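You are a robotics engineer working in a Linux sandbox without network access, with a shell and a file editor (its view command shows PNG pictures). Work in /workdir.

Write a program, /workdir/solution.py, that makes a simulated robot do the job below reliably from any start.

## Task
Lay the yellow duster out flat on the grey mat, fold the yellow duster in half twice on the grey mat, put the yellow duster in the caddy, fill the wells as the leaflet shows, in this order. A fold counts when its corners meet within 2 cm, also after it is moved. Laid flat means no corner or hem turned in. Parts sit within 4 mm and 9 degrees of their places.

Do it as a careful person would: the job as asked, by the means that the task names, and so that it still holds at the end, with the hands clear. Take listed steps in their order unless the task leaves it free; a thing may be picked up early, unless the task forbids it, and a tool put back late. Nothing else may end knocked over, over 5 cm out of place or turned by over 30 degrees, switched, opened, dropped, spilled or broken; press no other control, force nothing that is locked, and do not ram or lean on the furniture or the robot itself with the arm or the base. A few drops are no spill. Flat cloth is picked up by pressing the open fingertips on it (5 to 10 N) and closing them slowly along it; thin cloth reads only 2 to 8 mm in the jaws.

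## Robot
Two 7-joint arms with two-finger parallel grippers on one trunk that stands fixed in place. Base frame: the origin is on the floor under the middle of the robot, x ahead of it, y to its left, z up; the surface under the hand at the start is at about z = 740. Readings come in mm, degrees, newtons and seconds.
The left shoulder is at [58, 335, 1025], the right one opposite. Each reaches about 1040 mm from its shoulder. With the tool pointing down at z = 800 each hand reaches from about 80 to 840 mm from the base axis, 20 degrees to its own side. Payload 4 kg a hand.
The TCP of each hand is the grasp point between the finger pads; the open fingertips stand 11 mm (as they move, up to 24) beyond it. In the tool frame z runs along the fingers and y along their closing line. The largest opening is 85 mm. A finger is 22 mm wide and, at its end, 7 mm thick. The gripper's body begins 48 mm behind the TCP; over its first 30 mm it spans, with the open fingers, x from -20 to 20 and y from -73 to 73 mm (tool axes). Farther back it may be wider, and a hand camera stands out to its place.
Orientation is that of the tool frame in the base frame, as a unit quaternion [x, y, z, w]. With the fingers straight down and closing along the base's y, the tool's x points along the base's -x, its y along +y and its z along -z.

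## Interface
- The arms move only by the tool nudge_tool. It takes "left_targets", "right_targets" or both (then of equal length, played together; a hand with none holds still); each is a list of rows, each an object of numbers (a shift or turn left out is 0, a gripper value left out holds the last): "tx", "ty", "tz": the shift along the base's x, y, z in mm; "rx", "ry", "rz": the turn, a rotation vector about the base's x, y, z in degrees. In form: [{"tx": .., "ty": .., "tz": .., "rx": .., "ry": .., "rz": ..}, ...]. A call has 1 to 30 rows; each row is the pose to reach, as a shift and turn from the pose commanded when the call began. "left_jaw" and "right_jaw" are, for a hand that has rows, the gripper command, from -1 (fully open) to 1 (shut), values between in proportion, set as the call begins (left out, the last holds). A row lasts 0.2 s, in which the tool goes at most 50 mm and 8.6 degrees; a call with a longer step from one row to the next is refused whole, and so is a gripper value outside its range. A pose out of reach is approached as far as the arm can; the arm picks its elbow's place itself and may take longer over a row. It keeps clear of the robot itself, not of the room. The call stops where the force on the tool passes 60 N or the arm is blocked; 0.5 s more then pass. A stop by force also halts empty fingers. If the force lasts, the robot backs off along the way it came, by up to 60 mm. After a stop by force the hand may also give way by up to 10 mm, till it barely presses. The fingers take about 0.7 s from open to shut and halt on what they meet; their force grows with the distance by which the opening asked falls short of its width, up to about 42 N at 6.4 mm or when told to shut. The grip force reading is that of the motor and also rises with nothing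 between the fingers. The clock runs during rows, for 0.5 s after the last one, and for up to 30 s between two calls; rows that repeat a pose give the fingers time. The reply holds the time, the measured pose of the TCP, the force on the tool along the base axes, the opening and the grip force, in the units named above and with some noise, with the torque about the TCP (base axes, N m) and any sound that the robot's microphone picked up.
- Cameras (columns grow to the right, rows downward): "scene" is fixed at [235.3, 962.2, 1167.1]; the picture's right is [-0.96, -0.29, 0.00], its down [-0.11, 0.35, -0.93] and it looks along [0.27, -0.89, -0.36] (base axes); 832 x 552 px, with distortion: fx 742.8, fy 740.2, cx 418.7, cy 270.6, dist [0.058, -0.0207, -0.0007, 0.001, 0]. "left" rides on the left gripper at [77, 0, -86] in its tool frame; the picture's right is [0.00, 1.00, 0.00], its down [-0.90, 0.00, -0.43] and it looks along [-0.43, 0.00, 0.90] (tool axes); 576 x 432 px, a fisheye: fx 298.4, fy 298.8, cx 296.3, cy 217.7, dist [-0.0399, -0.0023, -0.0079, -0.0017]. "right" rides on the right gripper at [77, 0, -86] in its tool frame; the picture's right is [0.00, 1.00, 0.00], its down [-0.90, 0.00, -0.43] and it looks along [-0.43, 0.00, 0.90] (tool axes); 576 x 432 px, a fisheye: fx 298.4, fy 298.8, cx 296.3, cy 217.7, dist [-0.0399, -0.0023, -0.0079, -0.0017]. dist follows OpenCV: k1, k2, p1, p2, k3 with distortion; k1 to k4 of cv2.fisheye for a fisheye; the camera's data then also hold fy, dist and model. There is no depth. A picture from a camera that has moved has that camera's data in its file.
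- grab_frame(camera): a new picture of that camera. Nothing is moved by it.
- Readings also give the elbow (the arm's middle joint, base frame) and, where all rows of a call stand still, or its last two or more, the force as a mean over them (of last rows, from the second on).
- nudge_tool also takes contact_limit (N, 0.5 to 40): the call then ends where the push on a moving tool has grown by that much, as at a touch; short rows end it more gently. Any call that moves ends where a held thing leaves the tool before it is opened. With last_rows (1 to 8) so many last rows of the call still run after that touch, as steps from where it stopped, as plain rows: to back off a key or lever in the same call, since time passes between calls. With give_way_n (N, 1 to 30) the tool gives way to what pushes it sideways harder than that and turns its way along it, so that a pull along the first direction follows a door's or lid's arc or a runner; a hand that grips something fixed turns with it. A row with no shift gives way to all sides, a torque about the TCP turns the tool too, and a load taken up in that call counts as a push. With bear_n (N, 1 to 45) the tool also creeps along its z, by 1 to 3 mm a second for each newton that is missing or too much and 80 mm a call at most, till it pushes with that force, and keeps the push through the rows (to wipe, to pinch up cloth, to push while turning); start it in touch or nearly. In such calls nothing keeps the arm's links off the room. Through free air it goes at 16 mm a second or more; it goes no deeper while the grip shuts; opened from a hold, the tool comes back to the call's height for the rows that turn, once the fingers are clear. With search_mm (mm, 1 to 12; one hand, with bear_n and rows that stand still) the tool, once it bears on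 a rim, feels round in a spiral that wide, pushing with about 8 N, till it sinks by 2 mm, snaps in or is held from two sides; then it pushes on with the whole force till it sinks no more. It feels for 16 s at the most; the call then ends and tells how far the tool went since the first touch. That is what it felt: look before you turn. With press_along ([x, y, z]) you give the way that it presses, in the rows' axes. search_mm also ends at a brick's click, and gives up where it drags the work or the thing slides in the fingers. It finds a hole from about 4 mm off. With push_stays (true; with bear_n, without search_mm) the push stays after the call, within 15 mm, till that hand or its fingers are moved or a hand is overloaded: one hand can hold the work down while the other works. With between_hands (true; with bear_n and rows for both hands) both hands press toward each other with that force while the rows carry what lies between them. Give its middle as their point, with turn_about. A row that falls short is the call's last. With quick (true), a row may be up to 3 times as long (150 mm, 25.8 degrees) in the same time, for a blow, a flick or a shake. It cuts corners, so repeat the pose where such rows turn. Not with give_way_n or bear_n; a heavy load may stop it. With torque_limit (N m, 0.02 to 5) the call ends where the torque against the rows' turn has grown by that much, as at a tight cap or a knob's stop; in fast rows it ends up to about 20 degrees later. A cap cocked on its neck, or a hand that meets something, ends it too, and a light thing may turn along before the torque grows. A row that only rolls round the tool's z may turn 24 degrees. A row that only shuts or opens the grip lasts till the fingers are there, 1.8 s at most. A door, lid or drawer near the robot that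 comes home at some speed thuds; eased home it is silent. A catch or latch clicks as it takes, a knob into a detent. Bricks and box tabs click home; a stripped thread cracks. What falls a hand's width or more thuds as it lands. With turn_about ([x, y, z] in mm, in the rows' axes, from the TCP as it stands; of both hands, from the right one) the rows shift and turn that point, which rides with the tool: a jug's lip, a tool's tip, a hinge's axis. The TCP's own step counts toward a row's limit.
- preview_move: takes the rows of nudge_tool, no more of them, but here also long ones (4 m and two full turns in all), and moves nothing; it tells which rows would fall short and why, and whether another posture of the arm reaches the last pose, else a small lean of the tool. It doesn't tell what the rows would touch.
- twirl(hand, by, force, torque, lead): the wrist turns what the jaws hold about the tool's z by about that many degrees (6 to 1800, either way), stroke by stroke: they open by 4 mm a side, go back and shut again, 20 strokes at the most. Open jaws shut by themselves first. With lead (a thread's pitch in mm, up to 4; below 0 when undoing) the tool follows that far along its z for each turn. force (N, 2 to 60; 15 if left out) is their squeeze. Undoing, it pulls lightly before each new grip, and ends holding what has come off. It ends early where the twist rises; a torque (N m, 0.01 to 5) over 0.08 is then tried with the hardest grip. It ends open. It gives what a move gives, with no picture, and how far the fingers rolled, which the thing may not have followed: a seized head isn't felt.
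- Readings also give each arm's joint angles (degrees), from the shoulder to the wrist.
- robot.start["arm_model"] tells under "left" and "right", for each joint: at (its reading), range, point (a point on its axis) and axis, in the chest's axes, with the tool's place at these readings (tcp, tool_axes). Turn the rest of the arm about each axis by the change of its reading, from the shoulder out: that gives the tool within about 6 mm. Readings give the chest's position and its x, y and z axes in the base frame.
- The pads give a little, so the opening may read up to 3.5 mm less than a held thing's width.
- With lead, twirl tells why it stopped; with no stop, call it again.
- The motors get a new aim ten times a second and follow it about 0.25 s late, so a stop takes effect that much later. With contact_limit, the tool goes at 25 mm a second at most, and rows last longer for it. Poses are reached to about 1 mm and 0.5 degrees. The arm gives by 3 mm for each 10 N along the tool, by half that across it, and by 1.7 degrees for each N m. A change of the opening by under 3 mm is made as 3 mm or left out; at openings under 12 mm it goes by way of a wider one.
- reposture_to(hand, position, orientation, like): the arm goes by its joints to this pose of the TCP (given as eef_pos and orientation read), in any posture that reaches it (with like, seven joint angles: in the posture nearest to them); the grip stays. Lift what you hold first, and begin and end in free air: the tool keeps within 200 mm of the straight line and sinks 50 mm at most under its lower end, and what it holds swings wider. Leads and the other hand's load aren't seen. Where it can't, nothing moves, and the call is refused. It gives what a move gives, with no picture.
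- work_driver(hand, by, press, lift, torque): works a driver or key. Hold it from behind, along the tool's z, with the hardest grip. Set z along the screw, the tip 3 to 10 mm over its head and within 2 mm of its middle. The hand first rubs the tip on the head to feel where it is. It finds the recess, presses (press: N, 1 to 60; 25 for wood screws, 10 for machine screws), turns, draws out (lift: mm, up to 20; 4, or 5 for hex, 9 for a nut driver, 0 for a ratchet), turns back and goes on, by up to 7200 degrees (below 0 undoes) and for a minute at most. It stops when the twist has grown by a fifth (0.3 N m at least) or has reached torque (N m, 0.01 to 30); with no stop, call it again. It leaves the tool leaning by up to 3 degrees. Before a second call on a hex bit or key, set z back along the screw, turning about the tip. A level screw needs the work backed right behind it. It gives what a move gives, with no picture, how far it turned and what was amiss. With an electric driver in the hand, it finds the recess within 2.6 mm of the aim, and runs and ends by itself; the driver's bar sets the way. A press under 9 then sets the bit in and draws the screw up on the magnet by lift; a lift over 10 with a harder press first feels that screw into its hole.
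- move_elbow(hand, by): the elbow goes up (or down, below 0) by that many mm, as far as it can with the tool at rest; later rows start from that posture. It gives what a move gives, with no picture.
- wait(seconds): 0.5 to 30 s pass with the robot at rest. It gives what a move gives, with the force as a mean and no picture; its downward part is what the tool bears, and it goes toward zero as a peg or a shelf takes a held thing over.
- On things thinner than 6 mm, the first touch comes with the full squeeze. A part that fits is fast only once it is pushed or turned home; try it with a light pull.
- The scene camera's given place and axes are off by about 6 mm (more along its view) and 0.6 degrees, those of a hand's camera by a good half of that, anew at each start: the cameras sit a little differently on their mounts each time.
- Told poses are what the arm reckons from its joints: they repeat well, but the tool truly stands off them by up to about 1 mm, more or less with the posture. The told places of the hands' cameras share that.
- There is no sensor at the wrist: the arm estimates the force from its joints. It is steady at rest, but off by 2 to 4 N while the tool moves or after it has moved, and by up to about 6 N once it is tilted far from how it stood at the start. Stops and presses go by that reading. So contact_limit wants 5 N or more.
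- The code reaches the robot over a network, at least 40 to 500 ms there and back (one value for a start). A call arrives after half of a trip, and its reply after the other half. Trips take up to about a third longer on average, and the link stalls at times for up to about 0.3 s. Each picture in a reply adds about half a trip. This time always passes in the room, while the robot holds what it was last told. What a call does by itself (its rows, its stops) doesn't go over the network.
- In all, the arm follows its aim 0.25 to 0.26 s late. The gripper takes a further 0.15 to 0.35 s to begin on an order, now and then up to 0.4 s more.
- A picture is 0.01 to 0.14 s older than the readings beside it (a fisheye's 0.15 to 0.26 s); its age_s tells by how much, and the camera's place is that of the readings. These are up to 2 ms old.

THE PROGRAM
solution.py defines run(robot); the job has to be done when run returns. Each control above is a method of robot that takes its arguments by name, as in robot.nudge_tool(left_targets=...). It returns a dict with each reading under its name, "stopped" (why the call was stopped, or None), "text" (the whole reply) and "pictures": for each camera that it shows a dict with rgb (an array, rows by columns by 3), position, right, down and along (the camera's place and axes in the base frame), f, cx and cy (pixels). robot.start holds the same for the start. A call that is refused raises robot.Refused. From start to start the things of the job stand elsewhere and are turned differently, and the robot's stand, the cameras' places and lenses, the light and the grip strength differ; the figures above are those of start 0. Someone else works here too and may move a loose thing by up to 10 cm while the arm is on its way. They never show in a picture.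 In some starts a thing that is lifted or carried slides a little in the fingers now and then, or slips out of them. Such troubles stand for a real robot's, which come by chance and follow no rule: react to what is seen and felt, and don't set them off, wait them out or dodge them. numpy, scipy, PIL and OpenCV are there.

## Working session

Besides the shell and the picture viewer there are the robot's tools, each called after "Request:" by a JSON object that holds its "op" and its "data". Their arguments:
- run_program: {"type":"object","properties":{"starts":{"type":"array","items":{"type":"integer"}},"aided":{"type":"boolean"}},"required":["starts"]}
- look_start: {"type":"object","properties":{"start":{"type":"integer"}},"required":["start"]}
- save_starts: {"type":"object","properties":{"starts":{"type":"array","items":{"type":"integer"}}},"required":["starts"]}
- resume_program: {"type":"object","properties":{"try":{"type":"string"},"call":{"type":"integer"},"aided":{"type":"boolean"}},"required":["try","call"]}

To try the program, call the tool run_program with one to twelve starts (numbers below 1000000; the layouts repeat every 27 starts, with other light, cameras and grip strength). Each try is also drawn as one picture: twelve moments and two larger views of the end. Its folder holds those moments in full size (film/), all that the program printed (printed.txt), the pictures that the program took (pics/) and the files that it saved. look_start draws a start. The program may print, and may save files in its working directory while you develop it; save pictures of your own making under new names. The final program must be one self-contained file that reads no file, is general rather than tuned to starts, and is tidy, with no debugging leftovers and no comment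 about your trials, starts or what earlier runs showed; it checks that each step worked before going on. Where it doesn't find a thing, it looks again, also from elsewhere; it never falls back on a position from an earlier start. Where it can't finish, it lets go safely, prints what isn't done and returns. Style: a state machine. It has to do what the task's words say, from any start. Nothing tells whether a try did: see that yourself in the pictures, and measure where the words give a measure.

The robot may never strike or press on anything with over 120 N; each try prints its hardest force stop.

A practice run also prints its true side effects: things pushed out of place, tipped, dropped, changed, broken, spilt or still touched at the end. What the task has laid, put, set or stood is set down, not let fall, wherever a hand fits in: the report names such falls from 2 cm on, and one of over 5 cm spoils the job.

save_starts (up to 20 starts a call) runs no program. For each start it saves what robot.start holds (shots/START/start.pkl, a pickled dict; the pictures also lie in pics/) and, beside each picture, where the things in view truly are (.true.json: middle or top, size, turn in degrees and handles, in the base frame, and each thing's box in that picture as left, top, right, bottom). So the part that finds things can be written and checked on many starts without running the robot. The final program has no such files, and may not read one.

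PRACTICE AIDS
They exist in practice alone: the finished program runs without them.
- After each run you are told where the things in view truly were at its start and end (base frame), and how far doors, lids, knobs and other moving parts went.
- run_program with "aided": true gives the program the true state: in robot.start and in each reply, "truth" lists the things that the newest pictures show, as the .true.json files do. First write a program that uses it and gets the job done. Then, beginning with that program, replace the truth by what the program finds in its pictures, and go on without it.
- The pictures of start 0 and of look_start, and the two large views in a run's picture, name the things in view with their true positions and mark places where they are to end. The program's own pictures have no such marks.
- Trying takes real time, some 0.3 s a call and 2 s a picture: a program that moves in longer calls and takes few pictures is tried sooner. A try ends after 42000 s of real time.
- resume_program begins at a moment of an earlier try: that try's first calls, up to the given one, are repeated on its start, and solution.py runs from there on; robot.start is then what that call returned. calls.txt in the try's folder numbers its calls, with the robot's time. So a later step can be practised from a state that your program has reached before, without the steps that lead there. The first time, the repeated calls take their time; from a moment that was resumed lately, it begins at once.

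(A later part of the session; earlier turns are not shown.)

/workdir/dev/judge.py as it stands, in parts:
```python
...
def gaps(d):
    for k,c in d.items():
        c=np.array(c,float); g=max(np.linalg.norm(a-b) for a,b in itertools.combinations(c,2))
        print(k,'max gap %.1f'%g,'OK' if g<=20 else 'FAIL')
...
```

Request:
{"op": "run_program", "data": {"starts": [833,834,835,836,837,838,839,840,841,842,843,844]}}

```text
start 833: the program ran to its end; ended at 954 s after 422 calls; force stops 0; side effects: none; picture: runs/140_start833/film.png
truly, at the start (base frame, mm): yellow duster middle [632.0, -336.0, 740.0], its own corners [[802.0, -477.0, 741.0], [772.0, -176.0, 742.0], [470.0, -201.0, 741.0], [502.0, -495.0, 728.0]], 100% lying open; grey mat top [445.0, 0.0, 744.0], turned -89.0 degrees; caddy top [367.0, 320.0, 746.0], turned -94.0 degrees; caddy middle [416.0, 316.0, 755.0], turned -94.0 degrees; silver paint bottle middle [545.0, 493.0, 783.0], turned 55.0 degrees; gold paint bottle middle [580.0, 569.0, 783.0], turned 25.0 degrees; black paint bottle middle [492.0, 583.0, 783.0], turned 63.0 degrees; white glue bottle middle [335.0, 591.0, 792.0], turned -34.0 degrees; red paint dauber middle [499.0, 516.0, 776.0], turned -180.0 degrees; blue paint dauber middle [430.0, 622.0, 751.0], turned 176.0 degrees; green paint dauber middle [397.0, 551.0, 776.0], turned 179.0 degrees; orange paint dauber middle [272.0, 530.0, 770.0], turned -174.0 degrees; grey mat middle [445.0, 0.0, 742.0], turned -89.0 degrees; bottle board middle [438.0, 525.0, 743.0], turned -95.0 degrees; caddy leaflet middle [766.0, 309.0, 873.0], turned -94.0 degrees
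truly, at the end (base frame, mm): yellow duster middle [367.0, 325.0, 749.0], its own corners [[431.0, 240.0, 748.0], [434.0, 247.0, 748.0], [431.0, 250.0, 756.0], [430.0, 248.0, 747.0]], 26% lying open; grey mat top [445.0, 0.0, 744.0], turned -89.0 degrees; caddy top [368.0, 320.0, 746.0], turned -94.0 degrees; caddy middle [416.0, 316.0, 755.0], turned -94.0 degrees; silver paint bottle middle [548.0, 379.0, 783.0], turned 55.0 degrees; gold paint bottle middle [545.0, 331.0, 783.0], turned 130.0 degrees; black paint bottle middle [541.0, 284.0, 783.0], turned 168.0 degrees; white glue bottle middle [538.0, 235.0, 792.0], turned 71.0 degrees; red paint dauber middle [498.0, 381.0, 776.0], turned 172.0 degrees; blue paint dauber middle [495.0, 334.0, 776.0], turned 124.0 degrees; green paint dauber middle [489.0, 287.0, 776.0], turned -46.0 degrees; orange paint dauber middle [487.0, 239.0, 776.0], turned -174.0 degrees; bottle board middle [438.0, 525.0, 743.0], turned -95.0 degrees; grey mat middle [445.0, 0.0, 742.0], turned -89.0 degrees; caddy leaflet middle [766.0, 309.0, 873.0], turned -94.0 degrees
fold_once: the left hand does not hold the duster
fetch: a move was stopped: stopped in row 8 (left hand): the held thing left the tool; the commanded pose is now the measured one
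All done.

start 834: the program ran to its end; ended at 779 s after 360 calls; force stops 0; side effects: none; picture: runs/140_start834/film.png
truly, at the start (base frame, mm): yellow duster middle [580.0, -333.0, 741.0], its own corners [[796.0, -381.0, 741.0], [632.0, -127.0, 746.0], [374.0, -287.0, 741.0], [536.0, -499.0, 769.0]], 100% lying open; grey mat top [502.0, 1.0, 744.0], turned -89.0 degrees; caddy top [447.0, 313.0, 746.0], turned -92.0 degrees; caddy middle [496.0, 312.0, 755.0], turned -92.0 degrees; silver paint bottle middle [402.0, 532.0, 783.0], turned 97.0 degrees; gold paint bottle middle [596.0, 593.0, 783.0], turned -41.0 degrees; black paint bottle middle [432.0, 487.0, 783.0], turned 25.0 degrees; white glue bottle middle [382.0, 658.0, 757.0], turned -165.0 degrees; red paint dauber middle [590.0, 451.0, 770.0], turned 144.0 degrees; blue paint dauber middle [457.0, 626.0, 751.0], turned 12.0 degrees; green paint dauber middle [504.0, 441.0, 751.0], turned -144.0 degrees; orange paint dauber middle [477.0, 514.0, 776.0], turned 53.0 degrees; bottle board middle [510.0, 541.0, 743.0], turned -78.0 degrees; grey mat middle [502.0, 1.0, 742.0], turned -89.0 degrees; caddy leaflet middle [816.0, 351.0, 873.0], turned -88.0 degrees
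truly, at the end (base frame, mm): yellow duster middle [447.0, 317.0, 749.0], its own corners [[511.0, 234.0, 747.0], [514.0, 239.0, 748.0], [516.0, 245.0, 754.0], [510.0, 243.0, 747.0]], 26% lying open; grey mat top [502.0, 1.0, 744.0], turned -89.0 degrees; caddy top [447.0, 313.0, 746.0], turned -92.0 degrees; caddy middle [496.0, 312.0, 755.0], turned -92.0 degrees; silver paint bottle middle [627.0, 380.0, 783.0], turned 7.0 degrees; gold paint bottle middle [625.0, 332.0, 783.0], turned 64.0 degrees; black paint bottle middle [623.0, 283.0, 783.0], turned 130.0 degrees; white glue bottle middle [622.0, 237.0, 792.0], turned 105.0 degrees; red paint dauber middle [575.0, 382.0, 776.0], turned 144.0 degrees; blue paint dauber middle [573.0, 334.0, 776.0], turned -51.0 degrees; green paint dauber middle [572.0, 286.0, 776.0], turned -126.0 degrees; orange paint dauber middle [571.0, 238.0, 776.0], turned 83.0 degrees; bottle board middle [510.0, 541.0, 743.0], turned -78.0 degrees; grey mat middle [502.0, 1.0, 742.0], turned -89.0 degrees; caddy leaflet middle [816.0, 351.0, 873.0], turned -88.0 degrees
All done.

start 835: the program ran to its end; ended at 972 s after 418 calls; force stops 0; side effects: none; picture: runs/140_start835/film.png
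truly, at the start (base frame, mm): yellow duster middle [707.0, -308.0, 741.0], its own corners [[927.0, -333.0, 741.0], [737.0, -97.0, 743.0], [498.0, -284.0, 741.0], [687.0, -499.0, 765.0]], 100% lying open; grey mat top [545.0, -1.0, 744.0], turned -91.0 degrees; caddy top [473.0, 314.0, 746.0], turned -92.0 degrees; caddy middle [522.0, 312.0, 755.0], turned -92.0 degrees; silver paint bottle middle [568.0, 494.0, 783.0], turned -87.0 degrees; gold paint bottle middle [720.0, 540.0, 755.0], turned 92.0 degrees; black paint bottle middle [570.0, 546.0, 783.0], turned -2.0 degrees; white glue bottle middle [646.0, 474.0, 792.0], turned -123.0 degrees; red paint dauber middle [464.0, 620.0, 751.0], turned -176.0 degrees; blue paint dauber middle [372.0, 488.0, 770.0], turned 78.0 degrees; green paint dauber middle [480.0, 433.0, 768.0], turned 178.0 degrees; orange paint dauber middle [645.0, 626.0, 751.0], turned -176.0 degrees; grey mat middle [545.0, -1.0, 742.0], turned -91.0 degrees; bottle board middle [531.0, 524.0, 743.0], turned -87.0 degrees
truly, at the end (base frame, mm): yellow duster middle [473.0, 319.0, 749.0], its own corners [[541.0, 237.0, 747.0], [541.0, 244.0, 749.0], [538.0, 246.0, 755.0], [536.0, 245.0, 747.0]], 26% lying open; grey mat top [545.0, -1.0, 744.0], turned -91.0 degrees; caddy top [473.0, 314.0, 746.0], turned -92.0 degrees; caddy middle [522.0, 312.0, 755.0], turned -92.0 degrees; silver paint bottle middle [653.0, 378.0, 783.0], turned 169.0 degrees; gold paint bottle middle [649.0, 331.0, 783.0], turned -52.0 degrees; black paint bottle middle [650.0, 283.0, 783.0], turned 104.0 degrees; white glue bottle middle [647.0, 235.0, 792.0], turned -15.0 degrees; red paint dauber middle [601.0, 380.0, 776.0], turned -49.0 degrees; blue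 paint dauber middle [598.0, 333.0, 776.0], turned 108.0 degrees; green paint dauber middle [597.0, 285.0, 776.0], turned -34.0 degrees; orange paint dauber middle [595.0, 238.0, 776.0], turned 88.0 degrees; bottle board middle [531.0, 524.0, 743.0], turned -87.0 degrees; grey mat middle [545.0, -1.0, 742.0], turned -91.0 degrees; caddy leaflet middle [850.0, 279.0, 873.0], turned -89.0 degrees
insert: a move was stopped: stopped in row 9 (left hand): the held thing left the tool; the commanded pose is now the measured one
All done.

start 836: the program ran to its end; ended at 784 s after 360 calls; force stops 0; side effects: none; picture: runs/140_start836/film.png
truly, at the start (base frame, mm): yellow duster middle [759.0, -429.0, 741.0], its own corners [[909.0, -593.0, 740.0], [921.0, -291.0, 742.0], [618.0, -273.0, 745.0], [606.0, -575.0, 741.0]], 100% lying open; grey mat top [544.0, -117.0, 744.0], turned -92.0 degrees; caddy top [467.0, 214.0, 746.0], turned -93.0 degrees; caddy middle [516.0, 212.0, 755.0], turned -93.0 degrees; silver paint bottle middle [574.0, 425.0, 783.0], turned 177.0 degrees; gold paint bottle middle [643.0, 483.0, 783.0], turned 122.0 degrees; black paint bottle middle [526.0, 419.0, 783.0], turned 74.0 degrees; white glue bottle middle [647.0, 400.0, 792.0], turned -121.0 degrees; red paint dauber middle [443.0, 483.0, 776.0], turned -163.0 degrees; blue paint dauber middle [548.0, 344.0, 751.0], turned -176.0 degrees; green paint dauber middle [390.0, 426.0, 776.0], turned -105.0 degrees; orange paint dauber middle [547.0, 488.0, 776.0], turned 114.0 degrees; grey mat middle [544.0, -117.0, 742.0], turned -92.0 degrees; bottle board middle [514.0, 439.0, 743.0], turned -88.0 degrees; caddy leaflet middle [869.0, 203.0, 873.0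], turned -91.0 degrees
truly, at the end (base frame, mm): yellow duster middle [466.0, 219.0, 749.0], its own corners [[533.0, 138.0, 748.0], [534.0, 144.0, 748.0], [532.0, 146.0, 757.0], [531.0, 144.0, 747.0]], 26% lying open; grey mat top [544.0, -118.0, 744.0], turned -92.0 degrees; caddy top [467.0, 214.0, 746.0], turned -93.0 degrees; caddy middle [516.0, 212.0, 755.0], turned -93.0 degrees; silver paint bottle middle [648.0, 278.0, 783.0], turned 177.0 degrees; gold paint bottle middle [646.0, 231.0, 783.0], turned -177.0 degrees; black paint bottle middle [643.0, 183.0, 783.0], turned 179.0 degrees; white glue bottle middle [642.0, 135.0, 792.0], turned -16.0 degrees; red paint dauber middle [596.0, 281.0, 776.0], turned -162.0 degrees; blue paint dauber middle [594.0, 233.0, 776.0], turned -141.0 degrees; green paint dauber middle [592.0, 184.0, 776.0], turned -135.0 degrees; orange paint dauber middle [589.0, 138.0, 776.0], turned 144.0 degrees; bottle board middle [514.0, 439.0, 743.0], turned -88.0 degrees; grey mat middle [544.0, -118.0, 742.0], turned -92.0 degrees; caddy leaflet middle [869.0, 203.0, 873.0], turned -91.0 degrees
All done.

start 837: the program ran to its end; ended at 913 s after 424 calls; force stops 0; side effects: none; picture: runs/140_start837/film.png
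truly, at the start (base frame, mm): yellow duster middle [739.0, -464.0, 741.0], its own corners [[927.0, -582.0, 741.0], [858.0, -287.0, 742.0], [562.0, -350.0, 744.0], [630.0, -644.0, 738.0]], 100% lying open; grey mat top [545.0, -169.0, 744.0], turned -91.0 degrees; caddy top [466.0, 158.0, 746.0], turned -89.0 degrees; caddy middle [515.0, 159.0, 755.0], turned -89.0 degrees; silver paint bottle middle [384.0, 324.0, 783.0], turned 54.0 degrees; gold paint bottle middle [563.0, 388.0, 783.0], turned -92.0 degrees; black paint bottle middle [565.0, 322.0, 783.0], turned 179.0 degrees; white glue bottle middle [426.0, 380.0, 792.0], turned -155.0 degrees; red paint dauber middle [505.0, 299.0, 776.0], turned -138.0 degrees; blue paint dauber middle [513.0, 457.0, 751.0], turned 176.0 degrees; green paint dauber middle [411.0, 445.0, 770.0], turned -172.0 degrees; orange paint dauber middle [483.0, 378.0, 776.0], turned -108.0 degrees; grey mat middle [545.0, -169.0, 742.0], turned -91.0 degrees; bottle board middle [523.0, 361.0, 743.0], turned -93.0 degrees
truly, at the end (base frame, mm): yellow duster middle [465.0, 165.0, 749.0], its own corners [[537.0, 87.0, 747.0], [538.0, 94.0, 748.0], [533.0, 94.0, 756.0], [531.0, 94.0, 747.0]], 27% lying open; grey mat top [545.0, -169.0, 744.0], turned -91.0 degrees; caddy top [466.0, 158.0, 746.0], turned -89.0 degrees; caddy middle [515.0, 159.0, 755.0], turned -89.0 degrees; silver paint bottle middle [643.0, 231.0, 783.0], turned 84.0 degrees; gold paint bottle middle [643.0, 185.0, 783.0], turned -47.0 degrees; black paint bottle middle [644.0, 136.0, 783.0], turned -95.0 degrees; white glue bottle middle [644.0, 89.0, 792.0], turned -65.0 degrees; red paint dauber middle [592.0, 231.0, 776.0], turned -138.0 degrees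; blue paint dauber middle [592.0, 185.0, 776.0], turned -159.0 degrees; green paint dauber middle [592.0, 135.0, 776.0], turned 141.0 degrees; orange paint dauber middle [593.0, 88.0, 776.0], turned -63.0 degrees; bottle board middle [523.0, 361.0, 743.0], turned -93.0 degrees; grey mat middle [545.0, -169.0, 742.0], turned -91.0 degrees; caddy leaflet middle [871.0, 126.0, 873.0], turned -99.0 degrees
fetch: a move was stopped: stopped in row 8 (left hand): the held thing left the tool; the commanded pose is now the measured one
fetch: a move was stopped: stopped in row 10 (left hand): the held thing left the tool; the commanded pose is now the measured one
fetch: a move was stopped: stopped in row 4 (left hand): the held thing left the tool; the commanded pose is now the measured one
All done.

start 838: the program ran to its end; ended at 885 s after 358 calls; force stops 0; side effects: none; picture: runs/140_start838/film.png
truly, at the start (base frame, mm): yellow duster middle [610.0, -315.0, 741.0], its own corners [[812.0, -406.0, 741.0], [704.0, -124.0, 742.0], [419.0, -227.0, 741.0], [527.0, -496.0, 724.0]], 100% lying open; grey mat top [445.0, -8.0, 744.0], turned -94.0 degrees; caddy top [381.0, 320.0, 746.0], turned -90.0 degrees; caddy middle [430.0, 320.0, 755.0], turned -90.0 degrees; silver paint bottle middle [367.0, 637.0, 755.0], turned 178.0 degrees; gold paint bottle middle [548.0, 549.0, 783.0], turned -95.0 degrees; black paint bottle middle [460.0, 585.0, 783.0], turned 9.0 degrees; white glue bottle middle [543.0, 485.0, 792.0], turned -95.0 degrees; red paint dauber middle [366.0, 445.0, 766.0], turned -9.0 degrees; blue paint dauber middle [396.0, 503.0, 776.0], turned 39.0 degrees; green paint dauber middle [268.0, 599.0, 751.0],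 turned 86.0 degrees; orange paint dauber middle [386.0, 562.0, 776.0], turned -119.0 degrees; grey mat middle [445.0, -8.0, 742.0], turned -94.0 degrees; bottle board middle [441.0, 526.0, 743.0], turned -95.0 degrees; caddy leaflet middle [762.0, 305.0, 873.0], turned -89.0 degrees
truly, at the end (base frame, mm): yellow duster middle [380.0, 325.0, 749.0], its own corners [[448.0, 243.0, 747.0], [450.0, 249.0, 749.0], [450.0, 256.0, 756.0], [446.0, 254.0, 747.0]], 27% lying open; grey mat top [445.0, -8.0, 744.0], turned -94.0 degrees; caddy top [379.0, 322.0, 746.0], turned -90.0 degrees; caddy middle [428.0, 322.0, 755.0], turned -90.0 degrees; silver paint bottle middle [556.0, 394.0, 783.0], turned -177.0 degrees; gold paint bottle middle [556.0, 345.0, 783.0], turned -48.0 degrees; black paint bottle middle [557.0, 298.0, 783.0], turned 114.0 degrees; white glue bottle middle [556.0, 250.0, 792.0], turned -9.0 degrees; red paint dauber middle [505.0, 393.0, 776.0], turned 37.0 degrees; blue paint dauber middle [505.0, 345.0, 776.0], turned 23.0 degrees; green paint dauber middle [503.0, 298.0, 776.0], turned -18.0 degrees; orange paint dauber middle [503.0, 250.0, 776.0], turned -70.0 degrees; bottle board middle [441.0, 527.0, 743.0], turned -95.0 degrees; grey mat middle [445.0, -8.0, 742.0], turned -94.0 degrees; caddy leaflet middle [762.0, 305.0, 873.0], turned -89.0 degrees
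All done.

start 839: the program ran to its end; ended at 837 s after 401 calls; force stops 0; side effects: none; picture: runs/140_start839/film.png
truly, at the start (base frame, mm): yellow duster middle [649.0, -412.0, 741.0], its own corners [[855.0, -491.0, 741.0], [731.0, -215.0, 745.0], [452.0, -335.0, 741.0], [577.0, -594.0, 723.0]], 100% lying open; grey mat top [545.0, -109.0, 744.0], turned -89.0 degrees; caddy top [459.0, 208.0, 746.0], turned -90.0 degrees; caddy middle [508.0, 209.0, 755.0], turned -90.0 degrees; silver paint bottle middle [593.0, 531.0, 755.0], turned -2.0 degrees; gold paint bottle middle [659.0, 533.0, 755.0], turned -1.0 degrees; black paint bottle middle [522.0, 455.0, 783.0], turned 90.0 degrees; white glue bottle middle [668.0, 364.0, 792.0], turned -117.0 degrees; red paint dauber middle [717.0, 472.0, 751.0], turned -79.0 degrees; blue paint dauber middle [469.0, 439.0, 776.0], turned 22.0 degrees; green paint dauber middle [434.0, 388.0, 776.0], turned -89.0 degrees; orange paint dauber middle [363.0, 394.0, 751.0], turned -85.0 degrees; grey mat middle [545.0, -109.0, 742.0], turned -89.0 degrees; bottle board middle [538.0, 422.0, 743.0], turned -89.0 degrees; caddy leaflet middle [854.0, 225.0, 873.0], turned -89.0 degrees
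truly, at the end (base frame, mm): yellow duster middle [459.0, 213.0, 749.0], its own corners [[530.0, 132.0, 747.0], [527.0, 139.0, 749.0], [524.0, 141.0, 755.0], [525.0, 140.0, 747.0]], 26% lying open; grey mat top [545.0, -110.0, 744.0], turned -89.0 degrees; caddy top [459.0, 208.0, 746.0], turned -90.0 degrees; caddy middle [508.0, 209.0, 755.0], turned -90.0 degrees; silver paint bottle middle [636.0, 280.0, 783.0], turned -22.0 degrees; gold paint bottle middle [637.0, 234.0, 783.0], turned 7.0 degrees; black paint bottle middle [637.0, 185.0, 783.0], turned -165.0 degrees; white glue bottle middle [636.0, 137.0, 792.0], turned -12.0 degrees; red paint dauber middle [585.0, 282.0, 776.0], turned -152.0 degrees; blue paint dauber middle [585.0, 233.0, 776.0], turned 52.0 degrees; green paint dauber middle [585.0, 186.0, 776.0], turned -119.0 degrees; orange paint dauber middle [585.0, 137.0, 776.0], turned 142.0 degrees; bottle board middle [538.0, 422.0, 743.0], turned -89.0 degrees; grey mat middle [545.0, -110.0, 742.0], turned -89.0 degrees; caddy leaflet middle [854.0, 225.0, 873.0], turned -89.0 degrees
fetch: the silver paint was not found
All done.

start 840: the program ran to its end; ended at 1461 s after 716 calls; force stops 0; side effects: none; picture: runs/140_start840/film.png
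truly, at the start (base frame, mm): yellow duster middle [668.0, -355.0, 741.0], its own corners [[882.0, -410.0, 741.0], [727.0, -151.0, 742.0], [464.0, -300.0, 741.0], [616.0, -549.0, 727.0]], 100% lying open; grey mat top [488.0, -52.0, 744.0], turned -92.0 degrees; caddy top [438.0, 261.0, 746.0], turned -87.0 degrees; caddy middle [487.0, 264.0, 755.0], turned -87.0 degrees; silver paint bottle middle [381.0, 506.0, 783.0], turned -108.0 degrees; gold paint bottle middle [594.0, 572.0, 755.0], turned 179.0 degrees; black paint bottle middle [663.0, 438.0, 755.0], turned 93.0 degrees; white glue bottle middle [572.0, 455.0, 792.0], turned -84.0 degrees; red paint dauber middle [291.0, 506.0, 751.0], turned -89.0 degrees; blue paint dauber middle [506.0, 497.0, 776.0], turned -174.0 degrees; green paint dauber middle [305.0, 419.0, 751.0], turned 90.0 degrees; orange paint dauber middle [529.0, 586.0, 751.0], turned 178.0 degrees; bottle board middle [480.0, 470.0, 743.0], turned -90.0 degrees; grey mat middle [488.0, -52.0, 742.0], turned -92.0 degrees; caddy leaflet middle [822.0, 271.0, 873.0], turned -100.0 degrees
truly, at the end (base frame, mm): yellow duster middle [440.0, 264.0, 749.0], its own corners [[517.0, 192.0, 750.0], [516.0, 196.0, 750.0], [512.0, 198.0, 757.0], [510.0, 197.0, 748.0]], 26% lying open; grey mat top [489.0, -52.0, 744.0], turned -92.0 degrees; caddy top [439.0, 262.0, 746.0], turned -87.0 degrees; caddy middle [488.0, 264.0, 755.0], turned -87.0 degrees; silver paint bottle middle [612.0, 343.0, 783.0], turned -109.0 degrees; gold paint bottle middle [615.0, 295.0, 783.0], turned -154.0 degrees; black paint bottle middle [617.0, 249.0, 783.0], turned -171.0 degrees; white glue bottle middle [620.0, 200.0, 792.0], turned 8.0 degrees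; red paint dauber middle [561.0, 340.0, 776.0], turned 53.0 degrees; blue paint dauber middle [562.0, 293.0, 776.0], turned -24.0 degrees; green paint dauber middle [565.0, 245.0, 776.0], turned -112.0 degrees; orange paint dauber middle [568.0, 198.0, 776.0], turned -166.0 degrees; bottle board middle [480.0, 470.0, 743.0], turned -90.0 degrees; grey mat middle [489.0, -52.0, 742.0], turned -92.0 degrees; caddy leaflet middle [826.0, 269.0, 873.0], turned -99.0 degrees
fetch: a move was stopped: stopped in row 7 (left hand): the held thing left the tool; the commanded pose is now the measured one
insert: a move was stopped: stopped in row 13 (left hand): the held thing left the tool; the commanded pose is now the measured one
All done.

start 841: the program ran to its end; ended at 769 s after 386 calls; force stops 0; side effects: none; picture: runs/140_start841/film.png
truly, at the start (base frame, mm): yellow duster middle [841.0, -373.0, 740.0], its own corners [[994.0, -533.0, 741.0], [1001.0, -231.0, 742.0], [698.0, -218.0, 741.0], [691.0, -520.0, 741.0]], 100% lying open; grey mat top [635.0, -36.0, 744.0], turned -90.0 degrees; caddy top [581.0, 270.0, 746.0], turned -90.0 degrees; caddy middle [630.0, 270.0, 755.0], turned -90.0 degrees; silver paint bottle middle [824.0, 425.0, 755.0], turned 91.0 degrees; gold paint bottle middle [724.0, 511.0, 783.0], turned 77.0 degrees; black paint bottle middle [653.0, 533.0, 783.0], turned -126.0 degrees; white glue bottle middle [486.0, 496.0, 792.0], turned 146.0 degrees; red paint dauber middle [534.0, 386.0, 770.0], turned 103.0 degrees; blue paint dauber middle [526.0, 446.0, 776.0], turned 13.0 degrees; green paint dauber middle [452.0, 444.0, 751.0], turned -96.0 degrees; orange paint dauber middle [694.0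, 387.0, 770.0], turned 22.0 degrees; grey mat middle [635.0, -36.0, 742.0], turned -90.0 degrees
truly, at the end (base frame, mm): yellow duster middle [577.0, 275.0, 749.0], its own corners [[644.0, 192.0, 747.0], [643.0, 201.0, 749.0], [642.0, 200.0, 756.0], [642.0, 201.0, 747.0]], 26% lying open; grey mat top [636.0, -36.0, 744.0], turned -90.0 degrees; caddy top [581.0, 270.0, 746.0], turned -90.0 degrees; caddy middle [630.0, 270.0, 755.0], turned -90.0 degrees; silver paint bottle middle [758.0, 341.0, 783.0], turned 33.0 degrees; gold paint bottle middle [758.0, 293.0, 783.0], turned -178.0 degrees; black paint bottle middle [759.0, 245.0, 783.0], turned 9.0 degrees; white glue bottle middle [758.0, 198.0, 792.0], turned 10.0 degrees; red paint dauber middle [707.0, 341.0, 776.0], turned 114.0 degrees; blue paint dauber middle [707.0, 294.0, 776.0], turned 43.0 degrees; green paint dauber middle [707.0, 245.0, 776.0], turned 43.0 degrees; orange paint dauber middle [706.0, 197.0, 776.0], turned 162.0 degrees; bottle board middle [630.0, 470.0, 743.0], turned -90.0 degrees; grey mat middle [636.0, -36.0, 742.0], turned -90.0 degrees; caddy leaflet middle [950.0, 232.0, 873.0], turned -93.0 degrees
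All done.

start 842: the program ran to its end; ended at 728 s after 351 calls; force stops 0; side effects: none; picture: runs/140_start842/film.png
truly, at the start (base frame, mm): yellow duster middle [663.0, -317.0, 741.0], its own corners [[849.0, -437.0, 741.0], [784.0, -142.0, 742.0], [486.0, -201.0, 741.0], [551.0, -496.0, 737.0]], 100% lying open; grey mat top [533.0, -8.0, 744.0], turned -90.0 degrees; caddy top [499.0, 313.0, 746.0], turned -87.0 degrees; caddy middle [548.0, 316.0, 755.0], turned -87.0 degrees; silver paint bottle middle [499.0, 631.0, 755.0], turned -2.0 degrees; gold paint bottle middle [613.0, 535.0, 783.0], turned -123.0 degrees; black paint bottle middle [568.0, 466.0, 783.0], turned 18.0 degrees; white glue bottle middle [656.0, 466.0, 792.0], turned 77.0 degrees; red paint dauber middle [564.0, 521.0, 776.0], turned 51.0 degrees; blue paint dauber middle [422.0, 580.0, 776.0], turned 170.0 degrees; green paint dauber middle [491.0, 473.0, 776.0], turned 153.0 degrees; orange paint dauber middle [350.0, 482.0, 751.0], turned -84.0 degrees; grey mat middle [533.0, -8.0, 742.0], turned -90.0 degrees; bottle board middle [530.0, 520.0, 743.0], turned -90.0 degrees
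truly, at the end (base frame, mm): yellow duster middle [495.0, 316.0, 750.0], its own corners [[571.0, 245.0, 748.0], [570.0, 247.0, 749.0], [570.0, 250.0, 755.0], [566.0, 250.0, 747.0]], 26% lying open; grey mat top [533.0, -8.0, 744.0], turned -90.0 degrees; caddy top [499.0, 313.0, 746.0], turned -87.0 degrees; caddy middle [548.0, 316.0, 755.0], turned -87.0 degrees; silver paint bottle middle [672.0, 394.0, 783.0], turned -124.0 degrees; gold paint bottle middle [674.0, 347.0, 783.0], turned -33.0 degrees; black paint bottle middle [676.0, 298.0, 783.0], turned 63.0 degrees; white glue bottle middle [679.0, 251.0, 792.0], turned 122.0 degrees; red paint dauber middle [621.0, 392.0, 776.0], turned 51.0 degrees; blue paint dauber middle [623.0, 345.0, 776.0], turned -40.0 degrees; green paint dauber middle [625.0, 296.0, 776.0], turned -56.0 degrees; orange paint dauber middle [628.0, 248.0, 776.0], turned 175.0 degrees; bottle board middle [530.0, 520.0, 743.0], turned -90.0 degrees; grey mat middle [533.0, -8.0, 742.0], turned -90.0 degrees; caddy leaflet middle [830.0, 340.0, 873.0], turned -90.0 degrees
All done.

start 843: the program ran to its end; ended at 756 s after 386 calls; force stops 0; side effects: none; picture: runs/140_start843/film.png
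truly, at the start (base frame, mm): yellow duster middle [724.0, -471.0, 740.0], its own corners [[910.0, -592.0, 741.0], [846.0, -296.0, 742.0], [548.0, -355.0, 741.0], [613.0, -649.0, 736.0]], 100% lying open; grey mat top [541.0, -152.0, 744.0], turned -87.0 degrees; caddy top [467.0, 170.0, 746.0], turned -92.0 degrees; caddy middle [516.0, 168.0, 755.0], turned -92.0 degrees; silver paint bottle middle [371.0, 411.0, 755.0], turned -93.0 degrees; gold paint bottle middle [651.0, 418.0, 783.0], turned -175.0 degrees; black paint bottle middle [549.0, 432.0, 783.0], turned -51.0 degrees; white glue bottle middle [650.0, 322.0, 792.0], turned 84.0 degrees; red paint dauber middle [376.0, 324.0, 751.0], turned -91.0 degrees; blue paint dauber middle [602.0, 330.0, 776.0], turned 96.0 degrees; green paint dauber middle [472.0, 345.0, 776.0], turned 34.0 degrees; orange paint dauber middle [459.0, 411.0, 776.0], turned 13.0 degrees; bottle board middle [560.0, 376.0, 743.0], turned -93.0 degrees; grey mat middle [541.0, -152.0, 742.0], turned -87.0 degrees; caddy leaflet middle [874.0, 185.0, 873.0], turned -94.0 degrees
truly, at the end (base frame, mm): yellow duster middle [466.0, 177.0, 749.0], its own corners [[532.0, 97.0, 748.0], [532.0, 104.0, 749.0], [534.0, 104.0, 755.0], [529.0, 102.0, 747.0]], 26% lying open; grey mat top [542.0, -152.0, 744.0], turned -86.0 degrees; caddy top [467.0, 170.0, 746.0], turned -92.0 degrees; caddy middle [516.0, 168.0, 755.0], turned -92.0 degrees; silver paint bottle middle [648.0, 236.0, 783.0], turned -159.0 degrees; gold paint bottle middle [645.0, 188.0, 783.0], turned -70.0 degrees; black paint bottle middle [643.0, 141.0, 783.0], turned 54.0 degrees; white glue bottle middle [641.0, 91.0, 792.0], turned -171.0 degrees; red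 paint dauber middle [595.0, 237.0, 776.0], turned 75.0 degrees; blue paint dauber middle [594.0, 190.0, 776.0], turned 127.0 degrees; green paint dauber middle [592.0, 142.0, 776.0], turned 5.0 degrees; orange paint dauber middle [591.0, 94.0, 776.0], turned 43.0 degrees; bottle board middle [560.0, 376.0, 743.0], turned -93.0 degrees; grey mat middle [542.0, -152.0, 742.0], turned -86.0 degrees
All done.

start 844: the program ran to its end; ended at 747 s after 383 calls; force stops 0; side effects: none; picture: runs/140_start844/film.png
truly, at the start (base frame, mm): yellow duster middle [687.0, -351.0, 741.0], its own corners [[878.0, -463.0, 741.0], [801.0, -171.0, 742.0], [506.0, -242.0, 741.0], [583.0, -535.0, 740.0]], 100% lying open; grey mat top [482.0, -50.0, 744.0], turned -92.0 degrees; caddy top [437.0, 276.0, 746.0], turned -91.0 degrees; caddy middle [486.0, 275.0, 755.0], turned -91.0 degrees; silver paint bottle middle [515.0, 438.0, 783.0], turned -90.0 degrees; gold paint bottle middle [584.0, 473.0, 783.0], turned -135.0 degrees; black paint bottle middle [482.0, 582.0, 755.0], turned -178.0 degrees; white glue bottle middle [464.0, 429.0, 792.0], turned 159.0 degrees; red paint dauber middle [337.0, 417.0, 776.0], turned -123.0 degrees; blue paint dauber middle [340.0, 508.0, 776.0], turned 118.0 degrees; green paint dauber middle [662.0, 419.0, 751.0], turned 90.0 degrees; orange paint dauber middle [402.0, 527.0, 776.0], turned 140.0 degrees; grey mat middle [482.0, -50.0, 742.0], turned -92.0 degrees; bottle board middle [480.0, 470.0, 743.0], turned -90.0 degrees; caddy leaflet middle [795.0, 300.0, 873.0], turned -88.0 degrees
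truly, at the end (base frame, mm): yellow duster middle [436.0, 280.0, 750.0], its own corners [[512.0, 206.0, 748.0], [501.0, 206.0, 749.0], [507.0, 211.0, 754.0], [507.0, 210.0, 747.0]], 26% lying open; grey mat top [483.0, -50.0, 744.0], turned -92.0 degrees; caddy top [437.0, 276.0, 746.0], turned -91.0 degrees; caddy middle [486.0, 275.0, 755.0], turned -91.0 degrees; silver paint bottle middle [615.0, 345.0, 783.0], turned -90.0 degrees; gold paint bottle middle [614.0, 297.0, 783.0], turned -30.0 degrees; black paint bottle middle [613.0, 250.0, 783.0], turned -132.0 degrees; white glue bottle middle [613.0, 201.0, 792.0], turned -97.0 degrees; red paint dauber middle [563.0, 347.0, 776.0], turned -123.0 degrees; blue paint dauber middle [563.0, 299.0, 776.0], turned 148.0 degrees; green paint dauber middle [562.0, 250.0, 776.0], turned 90.0 degrees; orange paint dauber middle [561.0, 202.0, 776.0], turned 170.0 degrees; bottle board middle [480.0, 470.0, 743.0], turned -90.0 degrees; grey mat middle [483.0, -50.0, 742.0], turned -92.0 degrees; caddy leaflet middle [795.0, 300.0, 873.0], turned -88.0 degrees
All done.
```

```bash
cd /workdir && cmp solution.py dev/solution_140.py && echo same && wc -l solution.py && cat dev/judge.py && ls runs | tail -15
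```

```text
same
1953 solution.py
import numpy as np, itertools
def gaps(d):
    for k,c in d.items():
        c=np.array(c,float); g=max(np.linalg.norm(a-b) for a,b in itertools.combinations(c,2))
        print(k,'max gap %.1f'%g,'OK' if g<=20 else 'FAIL')
def wells(k,cx,cy,yaw,b):
    a=np.radians(yaw+90); ex=np.array([np.cos(a),np.sin(a)]); ey=np.array([-ex[1],ex[0]])
    e=[np.linalg.norm(np.array(p)-([cx,cy]+ex*(127.8,76)[i//4]+ey*(1.5-i%4)*47.75)) for i,p in enumerate(b)]
    print(k,'wells',np.round(e,1))
139_start827
139_start828
139_start829
140_start833
140_start834
140_start835
140_start836
140_start837
140_start838
140_start839
140_start840
140_start841
140_start842
140_start843
140_start844
```

View /workdir/runs/140_start840/film.png

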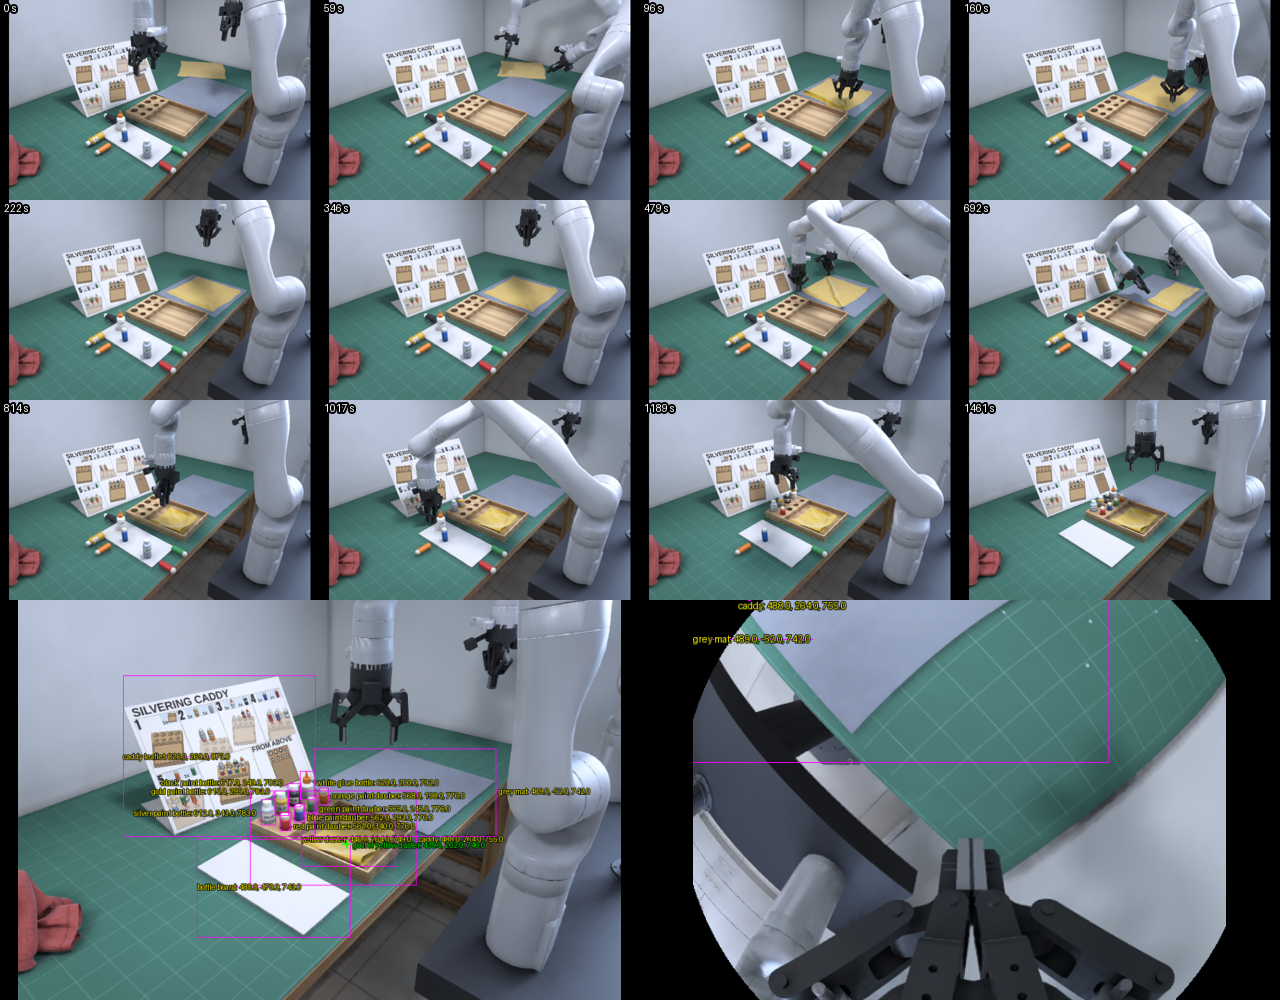

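```bash
cd /workdir && python - <<'E'
exec(open('dev/judge.py').read())
gaps({833:[[431,240,748],[434,247,748],[431,250,756],[430,248,747]],
834:[[511,234,747],[514,239,748],[516,245,754],[510,243,747]],
835:[[541,237,747],[541,244,749],[538,246,755],[536,245,747]],
836:[[533,138,748],[534,144,748],[532,146,757],[531,144,747]],
837:[[537,87,747],[538,94,748],[533,94,756],[531,94,747]],
838:[[448,243,747],[450,249,749],[450,256,756],[446,254,747]],
839:[[530,132,747],[527,139,749],[524,141,755],[525,140,747]],
840:[[517,192,750],[516,196,750],[512,198,757],[510,197,748]],
841:[[644,192,747],[643,201,749],[642,200,756],[642,201,747]],
842:[[571,245,748],[570,247,749],[570,250,755],[566,250,747]],
843:[[532,97,748],[532,104,749],[534,104,755],[529,102,747]],
844:[[512,206,748],[501,206,749],[507,211,754],[507,210,747]]})
E
ls runs/140_start840; for s in $(seq 833 844); do echo "== $s"; cat runs/140_start$s/printed.txt; done
```

```text
833 max gap 12.8 OK
834 max gap 14.0 OK
835 max gap 12.4 OK
836 max gap 12.1 OK
837 max gap 12.1 OK
838 max gap 15.9 OK
839 max gap 13.5 OK
840 max gap 10.5 OK
841 max gap 12.2 OK
842 max gap 8.9 OK
843 max gap 10.1 OK
844 max gap 11.0 OK
calls.txt
film
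film.png
pics
printed.txt
solution.py
== 833
fold_once: the left hand does not hold the duster
fetch: a move was stopped: stopped in row 8 (left hand): the held thing left the tool; the commanded pose is now the measured one
All done.
== 834
All done.
== 835
insert: a move was stopped: stopped in row 9 (left hand): the held thing left the tool; the commanded pose is now the measured one
All done.
== 836
All done.
== 837
fetch: a move was stopped: stopped in row 8 (left hand): the held thing left the tool; the commanded pose is now the measured one
fetch: a move was stopped: stopped in row 10 (left hand): the held thing left the tool; the commanded pose is now the measured one
fetch: a move was stopped: stopped in row 4 (left hand): the held thing left the tool; the commanded pose is now the measured one
All done.
== 838
All done.
== 839
fetch: the silver paint was not found
All done.
== 840
fetch: a move was stopped: stopped in row 7 (left hand): the held thing left the tool; the commanded pose is now the measured one
insert: a move was stopped: stopped in row 13 (left hand): the held thing left the tool; the commanded pose is now the measured one
All done.
== 841
All done.
== 842
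All done.
== 843
All done.
== 844
All done.
```

```bash
cd /workdir && python -m py_compile solution.py && echo compiles; grep -nE "^(import|from) " solution.py; grep -nE "open\(|pickle|truth|imwrite|imread|\.save\(|np\.load|start ?[0-9]{2,}|TODO|debug" solution.py; grep -n "#" solution.py | head -20; sed -n 1,40p solution.py; tail -90 solution.py
```

```text
compiles
6:import itertools
7:import time
8:from dataclasses import dataclass
10:import cv2
11:import numpy as np
12:from scipy.ndimage import gaussian_filter1d
13:from scipy.optimize import least_squares
14:from scipy.spatial.transform import Rotation
27:# ---------------------------------------------------------------- geometry
102:# ---------------------------------------------------------------- gripper and cameras
219:# ---------------------------------------------------------------- arms
446:# ---------------------------------------------------------------- seeing the mat
575:# ---------------------------------------------------------------- seeing the duster
680:# ---------------------------------------------------------------- fitting models to views
774:# ---------------------------------------------------------------- the bottles
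792:# In the order of the leaflet's steps and wells.
822:# ---------------------------------------------------------------- seeing the caddy and the leaflet
898:# ---------------------------------------------------------------- seeing the bottles
991:# ---------------------------------------------------------------- handling the duster
1525:# ---------------------------------------------------------------- planning how to move a bottle
1679:# ---------------------------------------------------------------- filling the wells
1872:# ---------------------------------------------------------------- the state machine
"""Lay out and fold the duster, put it in the caddy, then fill the caddy's wells.

Units are mm, degrees and newtons, in the robot's base frame unless a Frame is named.
A pose is a pair: the place of the TCP and the tool's rotation matrix.
"""
import itertools
import time
from dataclasses import dataclass

import cv2
import numpy as np
from scipy.ndimage import gaussian_filter1d
from scipy.optimize import least_squares
from scipy.spatial.transform import Rotation

LEFT, RIGHT = HANDS = ("left", "right")
OTHER = {LEFT: RIGHT, RIGHT: LEFT}
UP = np.array([0.0, 0.0, 1.0])
FINGERS_DOWN = np.diag([-1.0, 1.0, -1.0])
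TABLE_Z = 740.0


class Setback(Exception):
    """A step did not have the result it should have."""


# ---------------------------------------------------------------- geometry

def norm(v):
    return np.linalg.norm(v, axis=-1)


def unit(v):
    v = np.asarray(v, float)
    return v / np.maximum(norm(v), 1e-9)[..., None]


def level(v):
    return np.asarray(v, float) * [1, 1, 0]

            _, self.goal, self.roll = planner.best_goal(self.grasp, planner.waiting_places(self.grasp.kind))
            if self.goal:
                return self.set_aside
            self.put_down()
        self.held = self.grasp = None
        return self.find_bottles


# ---------------------------------------------------------------- the state machine

MOST_STATES, MOST_SETBACKS, MOST_REPEATS = 200, 20, 4


class Job(DusterSteps, BottleSteps):
    """Each state is a method that returns the next one. One that fails, or sees too little to measure, leads to a recovery."""

    def __init__(self, robot):
        self.rig = ClothHands(robot)
        self.survey_views = [self.rig.view(hand, robot.start["pictures"][hand]) for hand in HANDS]
        self.mat = self.duster = self.right_end = self.caddy = self.leaflet = None
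        self.flat = self.stowed = False
        self.lays = self.stretches = self.pinches = self.folds = self.tugs = 0
        self.pulls = []
        self.held = self.grasp = self.goal = self.roll = None
        self.bottles, self.brought, self.filled, self.failed, self.phantoms = {}, set(), [], [], []

    def balance(self, views):
        for camera in self.rig.cameras.values():
            camera.balance([view for view in views if view.camera is camera])

    def survey(self):
        """Find the mat, and calibrate both hands' cameras on it."""
        rig, views = self.rig, self.survey_views
        self.balance(views)
        mat = guess_mat(views)
        if mat is None:
            return self.look_around
        rig.repose(LEFT, rig.viewpoint(LEFT, mat.at(0, 330), 130, 330))
        rig.repose(RIGHT, rig.viewpoint(RIGHT, mat.origin, 150, 380))
        views = views + [rig.look(RIGHT), rig.look_at(RIGHT, mat.at(0, -30), 310, 350)]
        rig.fly({RIGHT: parking(mat, RIGHT)})
        views += [rig.look_at(LEFT, mat.origin, yaw, distance) for yaw, distance in ((230, 380), (60, 340))]
        self.balance(views)
        self.mat = fit_mat(views, mat, list(rig.cameras.values()))
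        self.park(LEFT)
        return self.find_duster

    def look_around(self):
        """Look at the table from other places, each hand on its own side."""
        for hand in HANDS:
            spot = np.array([CHANCE.uniform(400, 650), SIGN[hand] * CHANCE.uniform(150, 300), TABLE_Z])
            self.rig.repose(hand, self.rig.viewpoint(hand, spot, 180 - SIGN[hand] * 70, 450))
            self.survey_views.append(self.rig.look(hand))
        if guess_mat(self.survey_views) is None:
            raise Setback("the mat was not found")
        return self.survey

    def recovery(self):
        return self.recover_bottle if self.stowed else self.recover_duster if self.mat else self.look_around

    def finish(self):
        """Put down whatever is still held, take the hands clear, and tell what is not done."""
        try:
            if self.mat:
                self.put_down()
                self.park(*HANDS)
        except Setback as setback:
            print(f"finish: {setback}")
        steps = {"lay the duster flat": self.flat, "fold it once": self.folds > 0, "fold it twice": self.folds > 1,
                 "put it in the caddy": self.stowed, **{f"put the {kind.name} in its well": kind in self.filled for kind in KINDS}}
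        undone = [step for step, done in steps.items() if not done]
        print("Not done: " + "; ".join(undone) if undone else "All done.")

    def run(self):
        state, setbacks = self.survey, []
        for _ in range(MOST_STATES):
            try:
                state = state()
            except (Setback, ValueError, IndexError) as setback:
                setbacks.append(f"{state.__name__}: {setback}")
                print(setbacks[-1])
                hopeless = len(setbacks) > MOST_SETBACKS or setbacks.count(setbacks[-1]) > MOST_REPEATS
                state = None if hopeless else self.recovery()
            if state is None:
                break
        self.finish()


def run(robot):
    Job(robot).run()
```

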